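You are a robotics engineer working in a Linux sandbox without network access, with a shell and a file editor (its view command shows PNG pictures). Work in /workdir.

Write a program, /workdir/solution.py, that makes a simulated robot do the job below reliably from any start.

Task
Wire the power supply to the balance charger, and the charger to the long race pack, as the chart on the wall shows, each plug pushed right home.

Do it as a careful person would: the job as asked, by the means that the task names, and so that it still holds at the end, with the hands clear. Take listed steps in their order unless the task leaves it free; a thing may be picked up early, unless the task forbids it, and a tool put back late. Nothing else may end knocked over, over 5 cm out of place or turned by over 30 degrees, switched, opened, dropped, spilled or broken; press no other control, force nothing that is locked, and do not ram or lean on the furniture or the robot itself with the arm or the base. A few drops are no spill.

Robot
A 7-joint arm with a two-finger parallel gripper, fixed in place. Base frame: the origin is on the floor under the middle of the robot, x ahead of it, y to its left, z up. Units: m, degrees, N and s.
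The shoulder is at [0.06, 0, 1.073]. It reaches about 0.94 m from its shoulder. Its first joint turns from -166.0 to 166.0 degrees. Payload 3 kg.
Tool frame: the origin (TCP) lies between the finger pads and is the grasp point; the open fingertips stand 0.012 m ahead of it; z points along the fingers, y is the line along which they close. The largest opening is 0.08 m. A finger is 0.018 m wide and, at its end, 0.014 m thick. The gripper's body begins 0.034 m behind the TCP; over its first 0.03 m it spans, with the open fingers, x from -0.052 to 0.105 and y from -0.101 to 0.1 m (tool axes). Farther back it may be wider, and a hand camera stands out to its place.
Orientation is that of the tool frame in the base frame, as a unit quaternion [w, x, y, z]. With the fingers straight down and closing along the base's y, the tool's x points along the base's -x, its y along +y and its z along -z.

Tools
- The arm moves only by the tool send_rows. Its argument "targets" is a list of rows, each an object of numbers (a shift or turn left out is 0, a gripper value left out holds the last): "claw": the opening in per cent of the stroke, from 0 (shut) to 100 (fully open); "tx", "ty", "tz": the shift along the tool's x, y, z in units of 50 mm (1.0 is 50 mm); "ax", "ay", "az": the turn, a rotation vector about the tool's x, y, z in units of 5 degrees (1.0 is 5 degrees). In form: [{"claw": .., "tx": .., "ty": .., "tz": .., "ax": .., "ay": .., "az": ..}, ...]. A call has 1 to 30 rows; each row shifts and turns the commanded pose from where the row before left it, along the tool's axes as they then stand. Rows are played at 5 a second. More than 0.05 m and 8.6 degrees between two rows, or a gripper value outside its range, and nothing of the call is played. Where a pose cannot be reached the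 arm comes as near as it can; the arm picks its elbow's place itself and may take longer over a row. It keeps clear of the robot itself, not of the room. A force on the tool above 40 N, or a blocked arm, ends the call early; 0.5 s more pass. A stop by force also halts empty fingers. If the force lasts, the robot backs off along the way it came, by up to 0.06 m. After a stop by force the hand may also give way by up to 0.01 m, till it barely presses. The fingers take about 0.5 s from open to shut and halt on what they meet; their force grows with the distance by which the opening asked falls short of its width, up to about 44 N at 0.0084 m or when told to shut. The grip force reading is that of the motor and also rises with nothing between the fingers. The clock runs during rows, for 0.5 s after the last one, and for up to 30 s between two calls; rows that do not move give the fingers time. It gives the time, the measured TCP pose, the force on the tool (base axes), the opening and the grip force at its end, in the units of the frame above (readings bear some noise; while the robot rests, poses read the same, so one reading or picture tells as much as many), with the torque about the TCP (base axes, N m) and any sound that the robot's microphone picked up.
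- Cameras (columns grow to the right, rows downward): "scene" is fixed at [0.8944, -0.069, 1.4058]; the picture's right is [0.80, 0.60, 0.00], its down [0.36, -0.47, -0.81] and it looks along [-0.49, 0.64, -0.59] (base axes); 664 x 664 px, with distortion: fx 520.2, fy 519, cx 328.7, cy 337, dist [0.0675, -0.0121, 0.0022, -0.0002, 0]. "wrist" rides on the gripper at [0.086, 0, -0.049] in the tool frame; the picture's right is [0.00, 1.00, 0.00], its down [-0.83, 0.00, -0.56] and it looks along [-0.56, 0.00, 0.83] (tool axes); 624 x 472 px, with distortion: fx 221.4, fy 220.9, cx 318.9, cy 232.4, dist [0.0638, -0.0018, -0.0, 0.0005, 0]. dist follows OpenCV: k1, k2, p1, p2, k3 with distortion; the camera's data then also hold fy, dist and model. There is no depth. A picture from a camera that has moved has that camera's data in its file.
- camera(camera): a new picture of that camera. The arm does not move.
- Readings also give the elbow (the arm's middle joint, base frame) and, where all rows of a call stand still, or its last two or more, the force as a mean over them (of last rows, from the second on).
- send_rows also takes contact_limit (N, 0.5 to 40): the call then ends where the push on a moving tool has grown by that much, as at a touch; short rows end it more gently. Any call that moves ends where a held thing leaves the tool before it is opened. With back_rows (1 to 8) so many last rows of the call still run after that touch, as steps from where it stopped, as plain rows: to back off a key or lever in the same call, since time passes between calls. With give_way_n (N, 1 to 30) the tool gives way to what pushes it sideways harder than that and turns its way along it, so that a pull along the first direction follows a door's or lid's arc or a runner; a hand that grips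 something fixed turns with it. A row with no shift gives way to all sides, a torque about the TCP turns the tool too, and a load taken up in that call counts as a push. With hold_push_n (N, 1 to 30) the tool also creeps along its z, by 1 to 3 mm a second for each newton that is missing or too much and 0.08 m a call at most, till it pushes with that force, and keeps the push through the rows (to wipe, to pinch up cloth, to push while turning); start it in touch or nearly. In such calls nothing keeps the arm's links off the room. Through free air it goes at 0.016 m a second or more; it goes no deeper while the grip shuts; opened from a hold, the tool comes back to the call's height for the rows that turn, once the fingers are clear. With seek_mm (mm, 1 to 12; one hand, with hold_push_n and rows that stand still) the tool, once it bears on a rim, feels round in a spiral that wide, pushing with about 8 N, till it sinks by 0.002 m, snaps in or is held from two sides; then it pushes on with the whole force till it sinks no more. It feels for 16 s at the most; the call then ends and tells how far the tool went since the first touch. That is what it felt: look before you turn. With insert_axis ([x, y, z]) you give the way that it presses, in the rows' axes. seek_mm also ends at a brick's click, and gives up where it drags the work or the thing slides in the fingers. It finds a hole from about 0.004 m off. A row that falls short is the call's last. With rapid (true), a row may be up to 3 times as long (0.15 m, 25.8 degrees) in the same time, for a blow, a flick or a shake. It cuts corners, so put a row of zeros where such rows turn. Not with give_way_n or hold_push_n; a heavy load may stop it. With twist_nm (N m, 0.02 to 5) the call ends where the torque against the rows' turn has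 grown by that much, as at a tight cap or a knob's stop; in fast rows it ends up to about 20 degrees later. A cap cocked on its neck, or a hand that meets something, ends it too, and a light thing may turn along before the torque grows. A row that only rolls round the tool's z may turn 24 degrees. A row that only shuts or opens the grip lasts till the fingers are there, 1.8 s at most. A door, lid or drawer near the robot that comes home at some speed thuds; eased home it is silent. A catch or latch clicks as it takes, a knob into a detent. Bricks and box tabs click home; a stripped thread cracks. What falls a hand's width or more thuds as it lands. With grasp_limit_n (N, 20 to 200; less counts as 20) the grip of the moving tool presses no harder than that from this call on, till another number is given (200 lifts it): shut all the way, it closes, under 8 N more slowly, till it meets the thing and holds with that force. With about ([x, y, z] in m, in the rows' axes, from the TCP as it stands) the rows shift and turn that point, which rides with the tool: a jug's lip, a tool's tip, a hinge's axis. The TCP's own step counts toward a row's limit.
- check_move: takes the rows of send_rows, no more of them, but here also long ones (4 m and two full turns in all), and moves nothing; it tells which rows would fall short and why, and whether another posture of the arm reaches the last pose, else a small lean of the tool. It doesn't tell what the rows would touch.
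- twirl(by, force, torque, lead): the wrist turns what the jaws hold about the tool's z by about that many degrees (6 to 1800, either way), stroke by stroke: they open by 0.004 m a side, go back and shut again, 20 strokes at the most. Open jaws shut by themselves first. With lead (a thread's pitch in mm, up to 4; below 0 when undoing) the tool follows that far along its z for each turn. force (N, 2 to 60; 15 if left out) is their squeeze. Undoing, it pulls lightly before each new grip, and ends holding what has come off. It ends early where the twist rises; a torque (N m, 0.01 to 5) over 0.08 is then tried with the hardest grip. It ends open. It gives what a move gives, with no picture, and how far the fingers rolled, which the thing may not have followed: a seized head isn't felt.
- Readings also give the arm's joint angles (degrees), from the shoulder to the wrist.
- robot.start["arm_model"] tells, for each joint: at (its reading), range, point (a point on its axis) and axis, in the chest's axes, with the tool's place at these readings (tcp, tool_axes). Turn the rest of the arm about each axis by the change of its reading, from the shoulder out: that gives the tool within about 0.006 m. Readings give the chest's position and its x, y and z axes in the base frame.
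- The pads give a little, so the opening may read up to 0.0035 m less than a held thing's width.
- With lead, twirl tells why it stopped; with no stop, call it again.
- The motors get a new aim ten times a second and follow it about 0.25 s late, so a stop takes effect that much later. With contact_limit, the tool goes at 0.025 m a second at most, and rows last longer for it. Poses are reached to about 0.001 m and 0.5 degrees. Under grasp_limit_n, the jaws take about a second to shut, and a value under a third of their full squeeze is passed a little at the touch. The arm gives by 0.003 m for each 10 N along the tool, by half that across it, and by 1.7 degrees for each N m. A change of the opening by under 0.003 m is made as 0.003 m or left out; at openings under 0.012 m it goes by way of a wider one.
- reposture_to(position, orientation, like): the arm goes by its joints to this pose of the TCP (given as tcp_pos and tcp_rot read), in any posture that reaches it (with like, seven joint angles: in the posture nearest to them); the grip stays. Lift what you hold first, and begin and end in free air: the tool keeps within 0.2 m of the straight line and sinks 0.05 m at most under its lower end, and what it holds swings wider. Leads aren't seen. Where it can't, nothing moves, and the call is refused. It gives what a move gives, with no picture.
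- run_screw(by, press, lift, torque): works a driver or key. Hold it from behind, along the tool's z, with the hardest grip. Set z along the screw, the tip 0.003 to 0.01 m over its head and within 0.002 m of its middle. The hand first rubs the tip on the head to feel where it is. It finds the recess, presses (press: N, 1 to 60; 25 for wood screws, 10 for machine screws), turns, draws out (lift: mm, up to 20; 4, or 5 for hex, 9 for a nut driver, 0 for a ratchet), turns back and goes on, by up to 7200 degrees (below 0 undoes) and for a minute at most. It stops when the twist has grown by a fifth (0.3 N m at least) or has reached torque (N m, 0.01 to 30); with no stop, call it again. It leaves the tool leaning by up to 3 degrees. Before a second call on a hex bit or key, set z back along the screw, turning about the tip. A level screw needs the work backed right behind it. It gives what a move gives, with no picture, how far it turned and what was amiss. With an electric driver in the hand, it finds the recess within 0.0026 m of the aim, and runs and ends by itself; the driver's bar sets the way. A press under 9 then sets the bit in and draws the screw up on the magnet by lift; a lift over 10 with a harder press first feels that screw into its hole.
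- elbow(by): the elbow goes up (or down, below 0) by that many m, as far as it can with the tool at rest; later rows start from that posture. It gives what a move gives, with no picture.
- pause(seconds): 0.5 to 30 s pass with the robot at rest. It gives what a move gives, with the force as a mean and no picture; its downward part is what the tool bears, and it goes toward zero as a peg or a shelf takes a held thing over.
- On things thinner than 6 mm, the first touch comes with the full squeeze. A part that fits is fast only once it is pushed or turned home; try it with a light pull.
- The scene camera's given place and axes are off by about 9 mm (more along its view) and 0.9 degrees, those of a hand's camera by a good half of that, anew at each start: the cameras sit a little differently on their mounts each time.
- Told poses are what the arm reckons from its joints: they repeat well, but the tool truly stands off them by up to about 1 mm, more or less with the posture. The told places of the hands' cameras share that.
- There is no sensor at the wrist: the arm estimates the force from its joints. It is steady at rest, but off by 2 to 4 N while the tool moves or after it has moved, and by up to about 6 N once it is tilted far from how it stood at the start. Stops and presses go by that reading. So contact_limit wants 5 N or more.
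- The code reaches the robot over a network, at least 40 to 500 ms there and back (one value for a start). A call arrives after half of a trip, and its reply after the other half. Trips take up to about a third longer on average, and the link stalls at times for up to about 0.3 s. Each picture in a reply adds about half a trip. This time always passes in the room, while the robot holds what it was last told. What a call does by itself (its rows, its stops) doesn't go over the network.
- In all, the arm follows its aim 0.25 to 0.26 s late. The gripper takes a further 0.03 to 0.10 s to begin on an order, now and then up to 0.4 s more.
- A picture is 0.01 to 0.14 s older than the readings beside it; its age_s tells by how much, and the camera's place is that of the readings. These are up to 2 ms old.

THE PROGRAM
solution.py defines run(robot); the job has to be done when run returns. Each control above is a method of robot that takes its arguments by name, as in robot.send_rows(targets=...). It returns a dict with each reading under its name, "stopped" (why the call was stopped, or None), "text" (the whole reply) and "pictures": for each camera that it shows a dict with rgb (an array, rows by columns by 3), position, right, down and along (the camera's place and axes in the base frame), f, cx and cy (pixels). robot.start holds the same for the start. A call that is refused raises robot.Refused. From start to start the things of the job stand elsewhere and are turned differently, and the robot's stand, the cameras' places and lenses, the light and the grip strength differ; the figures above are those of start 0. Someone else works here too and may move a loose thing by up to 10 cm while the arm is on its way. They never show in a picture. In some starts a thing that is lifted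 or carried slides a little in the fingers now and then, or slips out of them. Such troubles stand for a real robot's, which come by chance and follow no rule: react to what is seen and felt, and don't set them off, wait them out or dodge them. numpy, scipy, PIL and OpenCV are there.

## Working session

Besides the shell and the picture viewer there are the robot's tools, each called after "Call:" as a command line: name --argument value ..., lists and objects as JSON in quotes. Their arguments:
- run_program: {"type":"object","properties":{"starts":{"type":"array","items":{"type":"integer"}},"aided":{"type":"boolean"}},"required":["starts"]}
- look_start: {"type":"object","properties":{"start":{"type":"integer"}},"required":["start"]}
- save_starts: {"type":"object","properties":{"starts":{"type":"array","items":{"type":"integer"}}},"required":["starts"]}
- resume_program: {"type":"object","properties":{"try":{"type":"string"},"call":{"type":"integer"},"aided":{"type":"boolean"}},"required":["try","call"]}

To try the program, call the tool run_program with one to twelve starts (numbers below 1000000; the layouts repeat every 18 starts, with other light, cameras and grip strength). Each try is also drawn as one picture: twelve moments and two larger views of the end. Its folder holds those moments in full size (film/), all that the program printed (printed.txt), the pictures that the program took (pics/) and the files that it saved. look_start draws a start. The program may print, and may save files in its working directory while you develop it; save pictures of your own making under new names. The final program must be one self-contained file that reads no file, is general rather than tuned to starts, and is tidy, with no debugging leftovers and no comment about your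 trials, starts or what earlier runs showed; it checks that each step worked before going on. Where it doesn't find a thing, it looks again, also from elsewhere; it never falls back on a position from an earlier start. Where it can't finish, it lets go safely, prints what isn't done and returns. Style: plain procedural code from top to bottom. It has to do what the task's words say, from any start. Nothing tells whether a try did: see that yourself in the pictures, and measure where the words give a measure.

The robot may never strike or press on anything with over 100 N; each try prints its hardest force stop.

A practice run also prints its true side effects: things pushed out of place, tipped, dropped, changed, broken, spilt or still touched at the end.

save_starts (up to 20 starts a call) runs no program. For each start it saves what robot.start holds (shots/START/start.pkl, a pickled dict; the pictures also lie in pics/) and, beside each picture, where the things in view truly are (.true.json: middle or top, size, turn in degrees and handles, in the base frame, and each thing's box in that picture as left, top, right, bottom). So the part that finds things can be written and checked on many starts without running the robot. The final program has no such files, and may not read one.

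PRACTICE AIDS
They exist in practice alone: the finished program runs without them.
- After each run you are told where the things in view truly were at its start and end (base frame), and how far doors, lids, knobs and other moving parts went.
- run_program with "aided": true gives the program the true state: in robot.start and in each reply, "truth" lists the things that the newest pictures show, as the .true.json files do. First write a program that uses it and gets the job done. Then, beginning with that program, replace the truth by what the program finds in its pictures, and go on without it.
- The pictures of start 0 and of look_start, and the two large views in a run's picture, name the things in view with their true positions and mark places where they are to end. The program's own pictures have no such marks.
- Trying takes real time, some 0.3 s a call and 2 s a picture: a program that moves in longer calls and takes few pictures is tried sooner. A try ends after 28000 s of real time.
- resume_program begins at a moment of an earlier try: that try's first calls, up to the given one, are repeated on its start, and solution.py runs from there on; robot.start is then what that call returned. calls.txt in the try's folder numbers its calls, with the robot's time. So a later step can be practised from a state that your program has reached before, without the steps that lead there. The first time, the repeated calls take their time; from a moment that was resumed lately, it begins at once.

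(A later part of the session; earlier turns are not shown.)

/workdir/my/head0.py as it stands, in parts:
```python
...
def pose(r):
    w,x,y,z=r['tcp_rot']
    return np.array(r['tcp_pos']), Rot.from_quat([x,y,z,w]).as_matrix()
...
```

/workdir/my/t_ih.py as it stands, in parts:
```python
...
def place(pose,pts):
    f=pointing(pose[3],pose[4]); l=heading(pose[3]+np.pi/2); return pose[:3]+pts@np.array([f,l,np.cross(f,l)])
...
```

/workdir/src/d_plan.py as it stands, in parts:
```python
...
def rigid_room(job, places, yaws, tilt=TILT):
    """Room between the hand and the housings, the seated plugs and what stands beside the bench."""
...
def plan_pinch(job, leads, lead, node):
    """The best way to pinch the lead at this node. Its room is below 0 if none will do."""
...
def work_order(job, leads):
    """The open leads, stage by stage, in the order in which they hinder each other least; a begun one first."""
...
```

```bash
cd /workdir && cat src/x_dev.py src/y_fault.py my/seq.py my/t_mem.py my/lg.py; ls my runs | head -120
```

```text
# ---- development logging
import pickle, time, traceback
_LOG = []
PLUG_COUNT = {"red": 4, "black": 4, "white": 2}
_F = []
def _p(*a):
    if not _F: _F.append(open('dev.txt', 'w'))
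    print(*a, file=_F[0], flush=True)
def _mm(v): return ','.join('%.0f' % x for x in np.array(v) * [1000, 1000, 1000, 57.3, 57.3][:len(v)])
def _nm(l): return l.colour[0] + str(LINKS.index(l.link))
def _st(job):
    r = job.reading; p, R = tool_pose(job)
    return 't%d p%s tilt%.1f w%.1f F%s j%.0f,%.0f %s' % (r['time_s'], _mm(p), np.degrees(np.arcsin(R[0, 2])), 1000 * r['grip_width'], _mm(np.array(r['force']) @ job.frame[1] / 1000), *r['joint angles'][4:6], (r['stopped'] or '')[11:45] + 'SHORT' * ('out of reach' in r['text']))
def _wrap(name, after):
    f = globals()[name]
    def g(*a, **k):
        r = f(*a, **k)
        after(r, *a, **k)
        return r
    globals()[name] = g
_B = []
def _store(rgb):
    import tempfile
    if not _B: _B.append(tempfile.TemporaryFile())
    b = cv2.imencode('.png', rgb)[1].tobytes(); at = _B[0].tell(); _B[0].write(b); return at, len(b)
def _load():
    for e in _LOG:
        at, n = e['view'].rgb; _B[0].seek(at); e['view'].rgb = np.frombuffer(_B[0].read(n), np.uint8)
_STEP = [0, 'survey']
_JOB = []
_SUM = []
def take_picture(job, camera='wrist'):
    _JOB[:] = [job]
    rep = listen(job, job.robot.camera(camera=camera)); view = as_view(rep['pictures'][camera])
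    o, A = job.frame; view.position, view.axes = (view.position - o) @ A, A.T @ view.axes
    T = []
    for t in rep.get('truth') or []:
        if 'plug' in t['name']:
            T.append((t['name'].split()[0], (np.array(t['centre']) - o) @ A, wrap(np.radians(t['yaw'] + 90) - np.arctan2(A[1, 0], A[0, 0])), t['tilt']))
    v = remounted(view, job.mount)
    _LOG.append(dict(tag='%d%s' % tuple(_STEP), view=SimpleNamespace(**{**vars(v), 'rgb': _store(v.rgb)}), truth=T, tool=tool_pose(job), w=job.reading['grip_width'], seated=set(job.seated), t=job.reading['time_s']))
    job.truth = T
    return view
_map = map_leads
def map_leads(job):
    _STEP[:] = _STEP[0] + 1, 'map'; t0 = time.time(); s0 = set(job.seated)
    leads = _map(job); _STEP[1] = 'act'
    _LOG[-1]['leads'] = leads; _LOG[-1]['visited'] = list(job.visited)
    _p('MAP', _STEP[0], 't%d' % job.reading['time_s'], 'real%.0f' % (time.time() - t0), ' '.join('%s:%.0f%s' % (_nm(l), l.cost, ''.join('<%d' % LINKS.index(k) for k in l.under)) for l in leads), 'min%.2f' % min(e.score for l in leads for e in l.ends), 'LOST %s' % (s0 - job.seated) if s0 - job.seated else '')
    return leads
def _heard(r, job, reply):
    h = [l for l in reply['text'].split('\n') if l.startswith('heard') and l != 'heard: snap']
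    if h: _p('    ', h, _st(job)); _SUM.append('<%s>' % h[0][7:])
def _ev(s, *a): _SUM.append(s); _p(' ', s, *a)
_wrap('listen', _heard)
_wrap('survey', lambda r, job: _p('survey', job.frame[0].round(4), round(np.degrees(np.arctan2(job.frame[1][1, 0], job.frame[1][0, 0])), 2), _mm(job.mount[:3]), [_mm(f) for f in job.faces.values()]))
_wrap('find_leads', lambda r, job, v, c: len(r) * 2 < PLUG_COUNT[c] and _ev('MISSING' + c[0]))
_wrap('work_order', lambda r, job, leads: r and _p('  order', ' '.join(map(_nm, r)), 'ready', is_ready(job, leads, r[0]), ['%s room%.0f leaves%.0f skew%.0f' % (_mm(m.lead.ends[m.index].pose), m.grip.room * 1000, m.leaves * 1000, np.degrees(wrap(m.grip.yaw - m.lead.ends[m.index].pose[3]))) for m in r[0].moves]))
def _dl(r, job, leads, d):
    [e for e in _LOG if 'leads' in e][-1]['drag'] = d
    _ev('d' + _nm(d.lead), 'at', _mm(np.r_[d.pinch.place, d.pinch.yaw]), 'to', _mm(d.goal), 'room%.1f gain%.1f' % (d.pinch.room * 1000, d.gain))
_wrap('drag_lead', _dl)
_ut = untwist
def untwist(job):
    r = job.reading; s = _st(job); _ut(job)
    if job.reading is not r: _ev('UNTWIST', s, '->', _st(job))
_wrap('lies_as_mapped', lambda r, *a: r or _ev('MOVED'))
_wrap('feel_for_plug', lambda r, job, s: _ev('FELT', s, s in job.seated))
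_wrap('take', lambda r, job, leads, g: (r or _SUM.append('NOTAKE'), _p('  take', r, 'dz%.1f' % (1000 * (tool_pose(job)[0][2] - g.place[2])), _st(job))))
_wrap('send', lambda r, job, rows, **k: not r and 'hold_push_n' not in k and _p('    stop', _st(job)))
_wrap('press', lambda r, job, rows, **k: (r or _SUM.append('-'), _p('    press', r, _st(job))))
_wrap('lay_down', lambda r, job, p: _ev('LAY', _mm(p)))
def _ih(r, job, views, colour, depth):
    p = tool_pose(job)[0]; e = ''
    if job.truth:
        t = min(job.truth, key=lambda t: np.linalg.norm(t[1] - p)); e = 'true pitch%d d%s' % (t[3] - 90, _mm(t[1] - p))
    _p('  inhand %.1f %.1f' % (np.degrees(r[0]), r[1] * 1000), 'w%.1f' % (job.reading['grip_width'] * 1000), e)
_wrap('plug_in_hand', _ih)
_wrap('plug_in', lambda r, job, leads, order, m: _ev(_nm(m.lead).upper() + ('' if r else 'x'), m.socket))
_run = run
def run(robot):
    t0 = time.time()
    try:
        _run(robot)
    except Exception:
        _p(traceback.format_exc()); raise
    finally:
        if _JOB:
            job = _JOB[0]; _p('END', len(job.seated), 'real%.0f' % (time.time() - t0), ' '.join(_SUM))
            _load(); pickle.dump((job.faces, job.mount, job.frame, _LOG), open('log.pkl', 'wb'))

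# ---- fault injection (development only)
_N = dict(carry=0, seat=0)
_tr = travel
def travel(job, poses, *a, **k):
    if len(poses) == 3 and abs(poses[2][0][0] + 0.06) < 1e-9:
        _N['carry'] += 1
        if _N['carry'] in (2, 8):
            _tr(job, poses[:2] + [((poses[1][0] + poses[2][0]) / 2, poses[2][1])] if _N['carry'] == 2 else poses, *a, **k)
            set_opening(job, 0.02); set_opening(job, 0); _ev('FAULTDROP')
    return _tr(job, poses, *a, **k)
_ls = leave_socket
def leave_socket(job):
    _N['seat'] += 1
    if _N['seat'] in (4, 8):
        move(job, job.aim[0] - (0.016 if _N['seat'] == 4 else 0.03, 0, 0), step=0.003); _ev('FAULTPULL')
    _ls(job)
_wo = work_order
def work_order(job, leads):
    r = _wo(job, leads)
    if not r:
        for s in (('supply', '-'), ('charger', 'OUT -'), ('pack', 'BAL')): feel_for_plug(job, s)
    return r
exec(open('my/lg.py').read()+open('src/c_map.py').read()+open('src/d_plan.py').read())
C=dict(red=(255,60,60),black=(60,140,255),white=(255,255,255))
def pic(leads,d=None,S=520,y0=0.36,y1=-0.56):
    px=lambda p:(int((y0-p[1])*S),int((0.015-p[0])*S)); im=np.zeros((int(.39*S),int((y0-y1)*S),3),np.uint8)+25
    cv2.line(im,px((0,1)),px((0,-1)),(90,90,90)); cv2.line(im,px((-.29,1)),px((-.29,-1)),(90,90,90)); im[:,0]=90
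    segs=[]
    for l in leads:
        N=lead_line(l); segs+=[((N[i,2]+N[i+1,2])/2,N[i],N[i+1],l.colour,5 if i<5 or i>len(N)-7 else 1+(N[i,2]>0.012)) for i in range(len(N)-1)]
    for z,a,b,c,w in sorted(segs,key=lambda s:s[0]): cv2.line(im,px(a),px(b),C[c],int(w))
    if d is not None:
        cv2.arrowedLine(im,px(d.pinch.place),px(d.goal),(0,255,0),1); cv2.polylines(im,[np.array([px(p) for p in d.after])],False,(200,200,0))
    return im
if __name__=='__main__':
    ims=[];labs=[]; kw=eval('dict(%s)'%sys.argv[2]) if len(sys.argv)>2 else {}
    for a in sys.argv[1].split():
        d,r=a.split(':'); L=pickle.load(open(f'runs/{d}/log.pkl','rb'))[3]; lo,hi=map(int,r.split('-'))
        for e in L:
            if 'leads' in e and lo<=int(e['tag'][:-3])<=hi: ims.append(pic(e['leads'],e.get('drag'),**kw)); labs.append(d[9:]+' '+e['tag'][:-3]+' '+' '.join('%d<%d'%(LINKS.index(l.link),LINKS.index(k)) for l in e['leads'] for k in l.under))
    sheet(ims,'my/z.png',max(1,1500//ims[0].shape[1]),1,labs)
exec(open('my/lg.py').read()+open('src/c_map.py').read()+open('src/d_plan.py').read())
import resource
faces,mount,frame,L=pickle.load(open('runs/026_start45/log.pkl','rb')); i=[n for n,e in enumerate(L) if e['tag']=='5map']; L=[L[n] for n in i]
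rss=lambda:resource.getrusage(0).ru_maxrss//1024
for e in L: e['view'].rgb=cv2.imdecode(e['view'].rgb,1); e['view'].hidden=hand_mask(e['view'],e['tool'],e['w'])
job=SimpleNamespace(faces=faces,frame=frame,seated=L[-1]['seated'],visited=[]); print(rss()); t=time.process_time()
V=build_map(job,[e['view'] for e in L]); print(rss(),time.process_time()-t)
leads=[l for c in COLOURS for l in find_leads(job,V,c)]; print(rss(),time.process_time()-t,[round(l.cost) for l in leads])
for l in leads: l.under=set(); l.hooked=set()
o=work_order(job,leads); print(rss(),time.process_time()-t); plan_drag(job,leads,o); print(rss(),time.process_time()-t)
import pickle,time,glob,json,sys
sys.path.insert(0,'my')
from sheet import sheet
exec(open('src/a_base.py').read()+open('src/b_survey.py').read())
def getlog(d):
    faces,mount,frame,L=pickle.load(open(f'runs/{d}/log.pkl','rb'))
    for e in L: e['view'].rgb=cv2.imdecode(e['view'].rgb,1)
    return faces,mount,frame,L
my:
ba0.py
ba1.py
ba2.py
clean.py
design.py
e1.py
e2.py
e3.py
e4.py
e5.py
exp.py
exp2.py
geo.py
head0.py
ih.py
ihd.pkl
ihs0.pkl
ihs1.pkl
lay.py
lg.py
mk.sh
moves.pkl
o.npy
o1.txt
o2.txt
scene0.png
scene1.png
scene2.png
seq.py
sheet.py
show.py
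slide.py
src_old
t1.py
t2.py
t3.py
t_ih.py
t_ih2.py
t_ih3.py
t_ih4.py
t_ih5.py
t_ih6.py
t_map.py
t_mem.py
t_mv.py
t_plan.py
t_pz.py
t_re.py
t_sh.py
t_sim.py
t_slide.py
t_spot.py
t_tr.py
t_under.py
z.png
z2.png

runs:
002_start1
003_start4
004_start4
006_start0
006_start11
006_start13
006_start15
006_start5
006_start7
007_start0
007_start11
007_start13
007_start15
007_start4
007_start7
008_start4
009_start4
010_start4
011_start4
012_start15
013_start0
014_start0
014_start11
014_start15
014_start7
015_start0
016_start4
017_start0
017_start13
017_start15
017_start4
017_start7
018_start11
018_start13
018_start4
018_start7
019_start4
020_start4
021_start4
022_start4
023_start19
023_start22
023_start24
023_start26
023_start28
023_start31
023_start34
023_start35
024_start31
025_start31
026_start36
026_start38
026_start39
026_start40
026_start41
026_start43
026_start45
026_start47
026_start48
026_start49
026_start50
```

```bash
cd /workdir && cat src/b_survey.py; cat my/t_sim.py
```

```text
# ---------------------------------------------------------------- finding the sockets

def spot_charger(view):
    """The charger's first socket and its facing, from the olive display in its teal top; or None."""
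    cell = 0.002
    grid = plane_grid(np.array([-1.1, -1.1, BENCH_GUESS + DEVICES["charger"]["height"]]),
                      np.array([cell, 0, 0]), np.array([0, cell, 0]), 1100, 1100)
    red, green, blue = np.moveaxis(sample(view.rgb, project(view, grid)).astype(np.float32), -1, 0)
    teal = (np.minimum(green, blue) - red > 0.22 * (green + red) + 4).astype(np.uint8)
    contours, family = cv2.findContours(teal, cv2.RETR_CCOMP, cv2.CHAIN_APPROX_NONE)
    best, least = None, 0.6
    for contour, (_, _, _, parent) in zip(contours, family[0] if contours else []):
        if parent < 0 or len(contour) < 40 or cv2.contourArea(contours[parent]) * cell ** 2 < 0.015:
            continue
        inside = cv2.drawContours(np.zeros_like(teal), [contour], 0, 1, -1) > 0
        points = grid[inside][:, :2]
        spread, axes = np.linalg.eigh(np.cov(points.T))
        short, long = np.sqrt(12 * spread)
        misfit = abs(np.log(long / 0.083)) + abs(np.log(short / 0.030)) \
            + abs(np.log(len(points) * cell ** 2 / (long * short)))
        if misfit < least and np.median(green[inside]) > 1.03 * np.median(blue[inside]):
            middle = np.append(points.mean(0), BENCH_GUESS + SOCKET_HEIGHT)
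            inward = axes[:, 0] * np.sign(axes[:, 0] @ middle[:2])
            yaw = np.arctan2(inward[1], inward[0])
            best, least = (middle - 0.057 * heading(yaw) + 0.056 * heading(yaw + np.pi / 2), yaw), misfit
    return best


def locate_charger(job):
    """Try the first pictures, then look round with the hand camera from where the hand stands."""
    for camera in ("scene", "wrist"):
        found = spot_charger(as_view(job.robot.start["pictures"][camera]))
        if found:
            return found
    position = job.aim[0]
    first = np.arctan2(position[1], position[0])
    for swing in np.radians([0, -35, -70, -35, 0, 35]):
        move(job, 0.47 * heading(first + swing) + (BENCH_GUESS + 0.35) * UP, hand_axes(first + swing, 0), opening=0.08)
        for camera in ("scene", "wrist"):
            found = spot_charger(take_picture(job, camera))
            if found:
                return found
    raise GiveUp("the charger was not found")


def socket_place(face, offset):
    """face is (x, y, z of the first socket, yaw of the way in)."""
    return face[:3] + offset * heading(face[3] - np.pi / 2)


def socket_match(view, middle, yaw, colour, half_width, half_height, cell):
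    """How well each point of a patch of the face round middle looks like a socket, and the points."""
    margin = round((0.0065 if colour == "white" else SOCKET_RADIUS + 0.002) / cell)
    radius = np.hypot(*np.mgrid[-margin:margin + 1, -margin:margin + 1]) * cell
    hole, collar, rim = (np.clip((radius - r) / max(0.0008, 2 * cell) + 0.5, 0, 1)
                         for r in (0.002, 0.0029, SOCKET_RADIUS))
    pattern = {"red": collar - rim, "black": rim + 0.3 * (hole - collar), "white": hole}[colour]
    columns, rows = round(half_width / cell) + margin, round(half_height / cell) + margin
    right, down = cell * heading(yaw - np.pi / 2), -cell * UP
    grid = plane_grid(middle - columns * right - rows * down, right, down, 2 * columns + 1, 2 * rows + 1)
    patch = sample(view.rgb.astype(np.float32), project(view, grid))
    channel = patch[..., 0] - patch[..., 1] if colour == "red" else patch[..., 1]
    score = cv2.matchTemplate(np.ascontiguousarray(channel), pattern.astype(np.float32), cv2.TM_CCOEFF_NORMED)
    redness = cv2.blur((patch[..., 0] - patch[..., 1]) / (patch[..., 0] + patch[..., 1] + 1), (margin, margin))
    inner = (slice(margin, -margin),) * 2
    return np.where((redness[inner] > 0.2) == (colour == "red"), score, 0), grid[inner]


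def spot_face(view, name, guess):
    """The face whose red and black sockets are spaced as this device's, near guess; or None."""
    sockets = [s for s in DEVICES[name]["sockets"].values() if s[1] != "white"]
    span = sockets[-1][0]
    found = {}
    for colour in ("red", "black"):
        score, grid = socket_match(view, socket_place(guess, span / 2), guess[3], colour,
                                   span / 2 + 0.06, 0.035, 0.0007)
        peaks = (score > 0.55) & (score == ndimage.maximum_filter(score, 13))
        rays = grid[peaks] - view.position
        found[colour] = view.position + rays * (guess[2] - view.position[2]) / rays[:, 2:], score[peaks]
    best, most = None, 0.0
    for first in found["red"][0]:
        for last in found["black"][0]:
            yaw = np.arctan2(*(last - first)[1::-1]) + np.pi / 2
            scale = np.linalg.norm(last - first) / span
            if abs(scale - 1) > 0.2 or abs(wrap(yaw - guess[3])) > np.radians(25):
                continue
            face = np.append(first, guess[3] + wrap(yaw - guess[3]))
            scores = [found[colour][1][np.linalg.norm(found[colour][0] - socket_place(face, offset * scale), axis=1)
                                       < 0.005].max(initial=0) for offset, colour in sockets]
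            if min(scores) > 0 and sum(scores) > most:
                best, most = face, sum(scores)
    return best


def socket_pixel(view, place, yaw, colour, reach):
    """The pixel of the socket's middle, sought within reach of place; None if it is not clearly seen."""
    score, grid = socket_match(view, place, yaw, colour, reach, reach, 0.00025)
    j, i = np.unravel_index(score.argmax(), score.shape)
    if score[j, i] < 0.8 or not (0 < j < len(score) - 1 and 0 < i < len(score) - 1):
        return None
    middle = grid[j, i].copy()
    for before, after, stride in ((score[j, i - 1], score[j, i + 1], grid[j, i + 1] - grid[j, i]),
                                  (score[j - 1, i], score[j + 1, i], grid[j + 1, i] - grid[j, i])):
        middle += stride * 0.5 * (before - after) / (before - 2 * score[j, i] + after - 1e-9)
    return project(view, middle)


def adjust(job, views, reach):
    """Fit the faces and the camera's mounting to the sockets seen. Gives the good sightings per device."""
    names = list(job.faces)
    sightings = []
    for view in views:
        seen = remounted(view, job.mount)
        for name, face in job.faces.items():
            for offset, colour in DEVICES[name]["sockets"].values():
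                place = socket_place(face, offset)
                distance = np.linalg.norm(place - seen.position)
                if distance < 0.28 and (place - seen.position) @ heading(face[3]) > 0.4 * distance:
                    pixel = socket_pixel(seen, place, face[3], colour, reach)
                    if pixel is not None:
                        sightings.append((name, view, offset, pixel))
    start = np.concatenate([job.mount] + [job.faces[name] for name in names])

    def misfit(values):
        faces = dict(zip(names, values[6:].reshape(-1, 4)))
        pixels = [project(remounted(view, values[:6]), socket_place(faces[name], offset)) - pixel
                  for name, view, offset, pixel in sightings]
        return np.concatenate(pixels + [values[:3] * 40, values[3:6] * 20, values[6:] - start[6:],
                                        np.diff(values[8::4]) * 1000, np.diff(values[9::4]) * 100])

    fit = least_squares(misfit, start, loss="soft_l1", f_scale=0.6, x_scale=0.002)
    job.mount = fit.x[:6]
    job.faces = dict(zip(names, fit.x[6:].reshape(-1, 4)))
    errors = np.linalg.norm(fit.fun[:2 * len(sightings)].reshape(-1, 2), axis=1)
    return {name: sum(s[0] == name and error < 1.5 for s, error in zip(sightings, errors)) for name in names}


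def view_face(job, face, along, before, height, swing, tilt):
    """A picture from a place given relative to a face's first socket; swing and tilt in degrees."""
    place = socket_place(face, along) - before * heading(face[3]) + (height - SOCKET_HEIGHT) * UP
    position, axes = camera_pose(job, place, face[3] + np.radians(swing), np.radians(tilt))
    above = np.append(position[:2], max(position[2], job.aim[0][2]))
    travel(job, [(above, axes), (position, axes)], opening=0.012)
    return take_picture(job)


def survey(job):
    """Measure the faces and how the hand camera sits, and change to the bench's frame.

    That frame lies on the bench under the charger's first socket, with x into the sockets.
    """
    guess = np.append(*locate_charger(job))
    views = []
    for name, device in DEVICES.items():
        if name != "charger":
            guess = np.append(socket_place(job.faces["charger"], device["beside"]), job.faces["charger"][3])
        middle = max(offset for offset, _ in device["sockets"].values()) / 2
        for shift, before, height in ((0, 0.13, 0.15), (0, 0.16, 0.18), (-0.04, 0.15, 0.16), (0.04, 0.15, 0.16)):
            near = np.append(socket_place(guess, shift), guess[3])
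            view = view_face(job, near, middle, before, height, 0, 15)
            face = spot_face(remounted(view, job.mount), name, near)
            if face is not None:
                break
        else:
            raise GiveUp(f"the sockets of the {name} were not found")
        job.faces[name] = face
        views.append(view)
        adjust(job, views, 0.006)
    for rise in (0.0, 0.02):
        for along, before, height, swing, tilt in SURVEY_VIEWS:
            views.append(view_face(job, job.faces["charger"], along, before, height + rise, swing, tilt))
            adjust(job, views, 0.01)
        counts = adjust(job, views, 0.003)
        if all(counts[name] >= 2.5 * len(device["sockets"]) for name, device in DEVICES.items()):
            break
    else:
        raise GiveUp("the sockets could not be measured")
    first = job.faces["charger"]
    origin, axes = first[:3] - SOCKET_HEIGHT * UP, Rotation.from_rotvec(first[3] * UP).as_matrix()
    job.frame = origin, axes
    job.aim = (job.aim[0] - origin) @ axes, axes.T @ job.aim[1]
    job.faces = {name: np.append((face[:3] - origin) @ axes, face[3] - first[3]) for name, face in job.faces.items()}
exec(open('my/lay.py').read().split("if __name__")[0]+open('src/d_plan.py').read())
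FACES=pickle.load(open('runs/007_start0/log.pkl','rb'))[0]
C=dict(red=(255,60,60),black=(60,140,255),white=(255,255,255))
def pic(leads,extra=None,S=430):
    px=lambda p:(int((0.36-p[1])*S),int((0.02-p[0])*S)); im=np.zeros((int(.4*S),int(.93*S),3),np.uint8)+25
    cv2.line(im,px((0,1)),px((0,-1)),(90,90,90)); cv2.line(im,px((-.29,1)),px((-.29,-1)),(90,90,90))
    for l in leads:
        N=lead_nodes(l); cv2.polylines(im,[np.array([px(p) for p in N])],False,C[l.colour])
        for a,b in ((0,2),(-1,-3)): cv2.line(im,px(N[a]),px(N[b]),C[l.colour],4)
    if extra is not None:
        cv2.arrowedLine(im,px(extra.pinch.place),px(extra.goal),(0,255,0),1); cv2.polylines(im,[np.array([px(p) for p in extra.after])],False,(255,255,0))
    return im
def setn(job,lead,N):
    for e,n in zip(lead.ends,(N,N[::-1])):
        e.pose=seated_pose(job,e.socket) if e.socket else np.r_[n[0],PLUG_AXIS,np.arctan2(*(n[0]-n[2])[::-1]),0]
    lead.cable=np.column_stack([respaced(N[2:-2],47),np.full(47,0.002)])
    for e,c in zip(lead.ends,(lead.cable,lead.cable[::-1])):
        if e.socket: c[:12,2]=np.linspace(0.042,0.002,12)
    if lead.ends[1].socket and not lead.ends[0].socket: lead.ends=lead.ends[::-1]; lead.cable=lead.cable[::-1]
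def sim(s):
    o,A,P=layout(s); job=SimpleNamespace(faces=FACES,frame=(o,A),seated=set(),visited=[]); leads=[]
    if len(P)<10: return 'incomplete',[]
    for i in range(0,10,2):
        a,b=P[i][1],P[i+1][1]
        leads.append(SimpleNamespace(colour=P[i][0],ends=[SimpleNamespace(pose=p,socket=None) for p in (a,b)],cable=ushape(a,b),under=set(),hooked=set()))
    for c in COLOURS:
        for l,k in zip(sorted([l for l in leads if l.colour==c],key=lambda l:-l.cable[:,1].mean()),[k for k in LINKS if socket_colour(k[0])==c]): l.link=k
    cross=lambda l,m:gap_to(m,respaced(lead_nodes(l),200)).min()<0.003
    for l in leads: l.under={m.link for m in leads if m is not l and cross(l,m) and LINKS.index(m.link)>LINKS.index(l.link)}
    def update(l):
        for m in leads:
            if m is l: continue
            if not cross(l,m): l.under.discard(m.link); m.under.discard(l.link)
            elif m.link not in l.under: m.under.add(l.link)
    out=[]; ims=[]; drags=0
    for it in range(30):
        order=work_order(job,leads)
        if not order: break
        l=order[0]; d=None; nm=lambda l:l.colour[0]+str(LINKS.index(l.link))
        if not is_ready(job,leads,l) and (drags<4 or not l.moves): d=plan_drag(job,leads,order)
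        if d and (d.gain>0.2 or not l.moves):
            ims.append(pic(leads,d)); setn(job,d.lead,d.after); update(d.lead); drags+=1; job.visited.append(d.pinch.place); out.append('D%s(%.1f)'%(nm(d.lead),d.gain))
        elif l.moves:
            m=l.moves[0]; out.append(nm(l).upper()+('' if is_ready(job,leads,l) else '!')); l.ends[m.index].socket=m.socket; job.seated.add(m.socket); setn(job,l,m.after); update(l); drags=0; job.visited=[]
        else: out.append('STUCK'); break
    return ' '.join(out),ims+[pic(leads)]
if __name__=='__main__':
    I=[];lab=[]
    for s in eval(sys.argv[1]):
        t0=time.time(); o,ims=sim(s); print(s,o,'%.0fs'%(time.time()-t0),flush=True); I+=ims; lab+=[s]*len(ims)
    sheet(I,sys.argv[2],4,1,lab)
```

```bash
cd /workdir && python3 my/seq.py "027_start58:6-9 027_start61:4-7 027_start64:6-9 027_start69:6-9" "y0=0.30,y1=-0.08,S=950" && ls runs/027_start58 && for s in 58 61 64 69; do tail -1 runs/027_start$s/dev.txt | cut -c1-400; done
```

```text
calls.txt
dev.txt
film
film.png
log.pkl
pics
printed.txt
solution.py
END 3 real3726 B1 FAULTDROP LAY B1x B1 dr2 dr0 R0 <pop> FAULTPULL R0 FELT db4 db4 UNTWIST db4 UNTWIST dw3 UNTWIST dr2 db4 db4 UNTWIST db4 db4 db4 dw3 db4 dw3 UNTWIST db4 db4 dr2 dr2 dr2 UNTWIST dr2 UNTWIST dr2 dr2 db4 db4 db4 db4 db4 db4 UNTWIST db4 db4 db4 UNTWIST db4 db4 db4 db4 db4 db4 NOTAKE db4 db4
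END 3 real3531 B1 FAULTDROP LAY B1x B1 R0 <pop> FAULTPULL R0 FELT db4 dw3 dw3 db4 db4 dw3 dw3 dw3 dr2 dr2 dr2 dw3 dw3 dw3 dw3 dw3 dr2 db4 db4 dr2 dr2 dr2 NOTAKE dr2 dr2 dr2 dr2 dr2 dr2 dr2 dr2 dr2 dr2 dr2 dr2 dr2 dr2 dr2 dr2 dr2 dr2
END 3 real3538 db1 dr2 - - - B1 FAULTDROP LAY B1x B1 R0 <pop> FAULTPULL R0 FELT dw3 dr2 dr2 MISSINGw MISSINGw dw3 dw3 dw3 dr2 db4 db4 db4 db4 db4 db4 db4 db4 db4 db4 db4 db4 db4 db4 db4 db4 db4 db4 db4 UNTWIST db4 db4 db4 db4 db4 db4 db4 UNTWIST db4 db4 db4 db4 db4
END 3 real3576 db1 dr2 UNTWIST B1 FAULTDROP LAY B1x B1 R0 <pop> FAULTPULL R0 FELT db4 dw3 dw3 dw3 db4 dw3 dw3 dr2 UNTWIST db4 dw3 db4 db4 db4 dw3 dw3 dw3 db4 dr2 dw3 dw3 dw3 dw3 dw3 db4 UNTWIST db4 dr2 dw3 dw3 dw3 dr2 dr2 dr2 dr2 dr2 dr2 UNTWIST dr2 dr2 dr2
```

View /workdir/my/z.png

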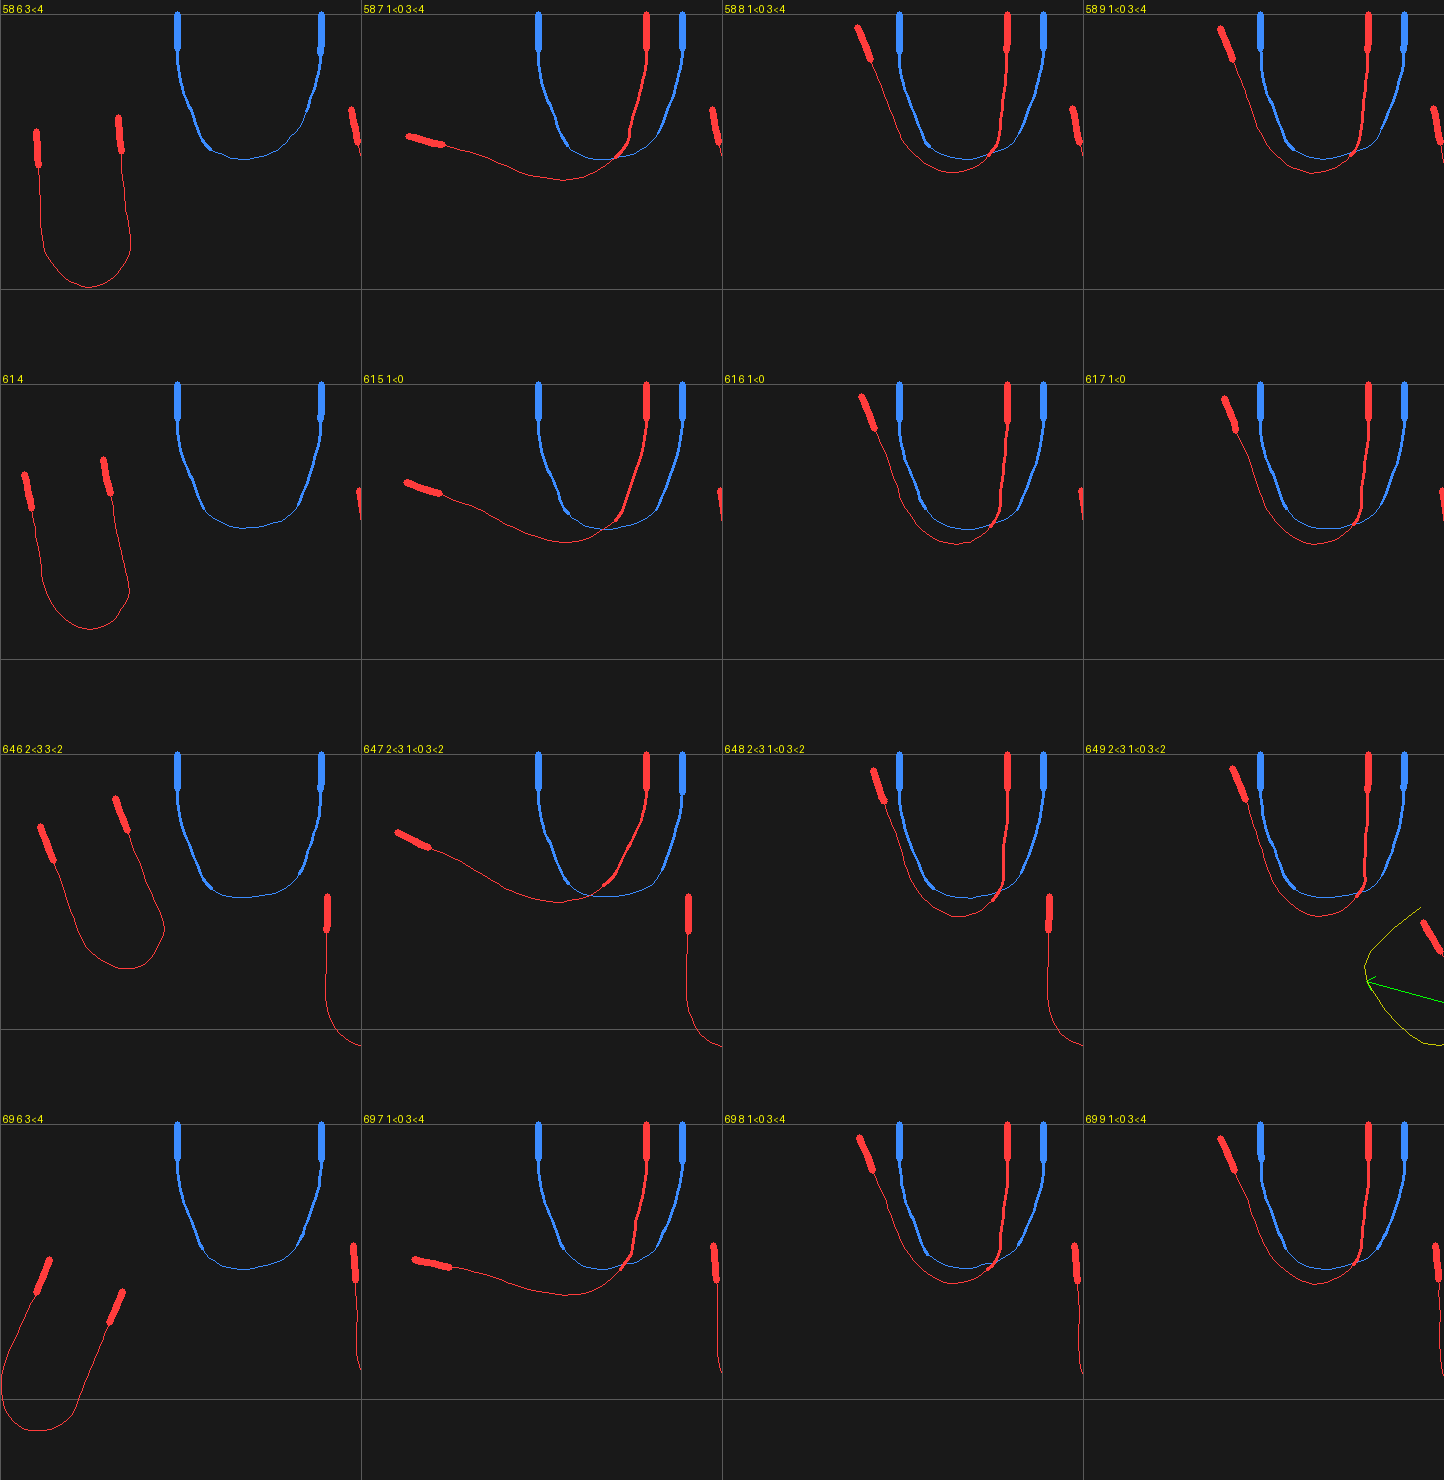

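```bash
cd /workdir && cat > my/t_stuck.py <<'EOF'
exec(open('my/lg.py').read()+open('src/c_map.py').read()+open('src/d_plan.py').read())
def load(d,n):
    faces,mount,frame,L=pickle.load(open(f'runs/{d}/log.pkl','rb'))
    e=[e for e in L if 'leads' in e and int(e['tag'][:-3])==n][0]
    return SimpleNamespace(faces=faces,frame=frame,seated=e['seated'],visited=e['visited']),e['leads']
if __name__=='__main__':
  for d,n in (('027_start58',8),('027_start61',6),('027_start64',8),('027_start69',8)):
    job,leads=load(d,n); order=work_order(job,leads); l=order[0]
    print(d,l.colour,(1000*l.ends[1].pose[:3]).round())
    for node in range(9,22):
        if node==20: continue
        p=plan_pinch(job,leads,l,node)
        print('  ',node,(1000*p.place).round(),round(np.degrees(p.yaw)),'room %.1f rigid %.1f'%(p.room*1000,1000*rigid_room(job,p.place[None],np.array([p.yaw]))[0]))
EOF
python3 my/t_stuck.py; grep -A6 "MAP 8\|MAP 9" runs/027_start66/dev.txt | head -40
```

```text
027_start58 red [-14. 157.   6.]
   9 [-154.   24.   14.] -47 room -5.0 rigid 41.4
   10 [-161.   34.   14.] 115 room -5.0 rigid 40.3
   11 [-167.   54.   14.] 97 room -5.0 rigid 34.4
   12 [-163.   75.   14.] 68 room -6.2 rigid 43.3
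   13 [-157.   87.   14.] 54 room -6.5 rigid 43.8
   14 [-143.  102.   14.] 40 room -5.4 rigid 40.5
   15 [-131.  111.   14.] 29 room -2.9 rigid 35.8
   16 [-112.  118.   14.] 21 room -1.8 rigid 29.1
   17 [-99. 123.  14.] 21 room -1.7 rigid 16.1
   18 [-79. 131.  14.] 21 room -1.5 rigid 7.6
   19 [-67. 136.  14.] 21 room -0.5 rigid 4.3
   21 [-35. 148.  14.] 1 room -14.4 rigid -11.4
027_start61 red [-13. 153.   6.]
   9 [-155.   22.   14.] -47 room -7.5 rigid 43.4
   10 [-163.   33.   14.] -57 room -8.3 rigid 45.7
   11 [-168.   52.   14.] 94 room -7.4 rigid 33.1
   12 [-165.   73.   14.] 65 room -5.8 rigid 43.9
   13 [-157.   85.   14.] 54 room -6.6 rigid 43.0
   14 [-142.   99.   14.] 37 room -6.0 rigid 35.8
   15 [-130.  107.   14.] 30 room -5.3 rigid 32.1
   16 [-111.  115.   14.] 16 room -4.9 rigid 27.8
   17 [-98. 119.  14.] 23 room -5.5 rigid 15.6
   18 [-78. 126.  14.] 19 room -6.4 rigid 8.3
   19 [-65. 131.  14.] 23 room -5.3 rigid 3.9
   21 [-34. 144.  14.] 3 room -15.3 rigid -12.3
027_start64 red [-18. 140.   6.]
   9 [-154.   16.   15.] -41 room -7.0 rigid 44.0
   10 [-163.   26.   14.] -55 room -8.7 rigid 49.3
   11 [-171.   45.   14.] 99 room -5.0 rigid 34.2
   12 [-168.   65.   14.] 66 room -5.4 rigid 44.1
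   13 [-161.   77.   14.] 52 room -7.7 rigid 41.1
   14 [-147.   92.   14.] 38 room -9.8 rigid 34.8
   15 [-135.   99.   14.] 28 room -10.2 rigid 31.6
   16 [-115.  108.   14.] 17 room -10.0 rigid 26.6
   17 [-102.  111.   14.] 18 room -12.2 rigid 17.5
   18 [-82. 117.  14.] 22 room -13.6 rigid 14.5
   19 [-69. 123.  14.] 22 room -11.3 rigid 4.3
   21 [-39. 134.  14.] 3 room -10.3 rigid -7.3
027_start69 red [-14. 156.   6.]
   9 [-153.   20.   15.] -51 room -3.2 rigid 43.8
   10 [-164.   37.   14.] 111 room -5.0 rigid 36.8
   11 [-167.   55.   14.] 96 room -5.0 rigid 35.0
   12 [-167.   67.   14.] 70 room -5.0 rigid 43.1
   13 [-157.   84.   14.] 52 room -7.2 rigid 42.0
   14 [-148.   94.   14.] 45 room -7.7 rigid 39.9
   15 [-132.  106.   14.] 31 room -6.4 rigid 33.3
   16 [-113.  115.   14.] 21 room -3.4 rigid 27.5
   17 [-100.  120.   14.] 21 room -4.2 rigid 18.0
   18 [-80. 127.  14.] 18 room -4.5 rigid 11.2
   19 [-68. 133.  14.] 28 room -3.2 rigid 4.2
   21 [-35. 146.  14.] -1 room -14.0 rigid -11.0
MAP 8 t494 real41 r0:6 r2:5 b1:11<0 b4:11 w3:8 min0.60 
  order r0 w3 r2 b4 ready True ['-117,248,6,72,0 room11 leaves50 skew-0']
  take True dz-0.3 t522 p-121,231,14 tilt2.3 w11.2 F-0,1,2 j-20,33 
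  inhand 1.5 7.0 w11.2 true pitch2 d10,0,-6
    press True t540 p-13,154,49 tilt4.9 w10.1 F-1,0,1 j-6,45 row 3: it sank and bears again, or
     ['heard: pop'] t540 p-13,154,49 tilt4.9 w10.1 F-1,0,1 j-6,45 row 3: it sank and bears again, or
  FAULTPULL
--
MAP 9 t601 real90 r0:7 r2:5 b1:12<0 b4:11 w3:9 min0.58 LOST {('supply', '+')}
  order r0 w3 r2 b4 ready False []
  take True dz0.5 t628 p-188,-436,14 tilt7.2 w2.2 F1,-1,4 j25,11 
  db4 at -189,-435,14,27 to -189,-395,14 room13.8 gain0.0
MAP 10 t653 real44 r0:7 r2:5 b1:12<0 b4:10 w3:9 min0.60 
  order r0 w3 r2 b4 ready False []
  take True dz0.7 t684 p-125,-321,14 tilt7.8 w2.2 F-2,1,4 j8,8 
```

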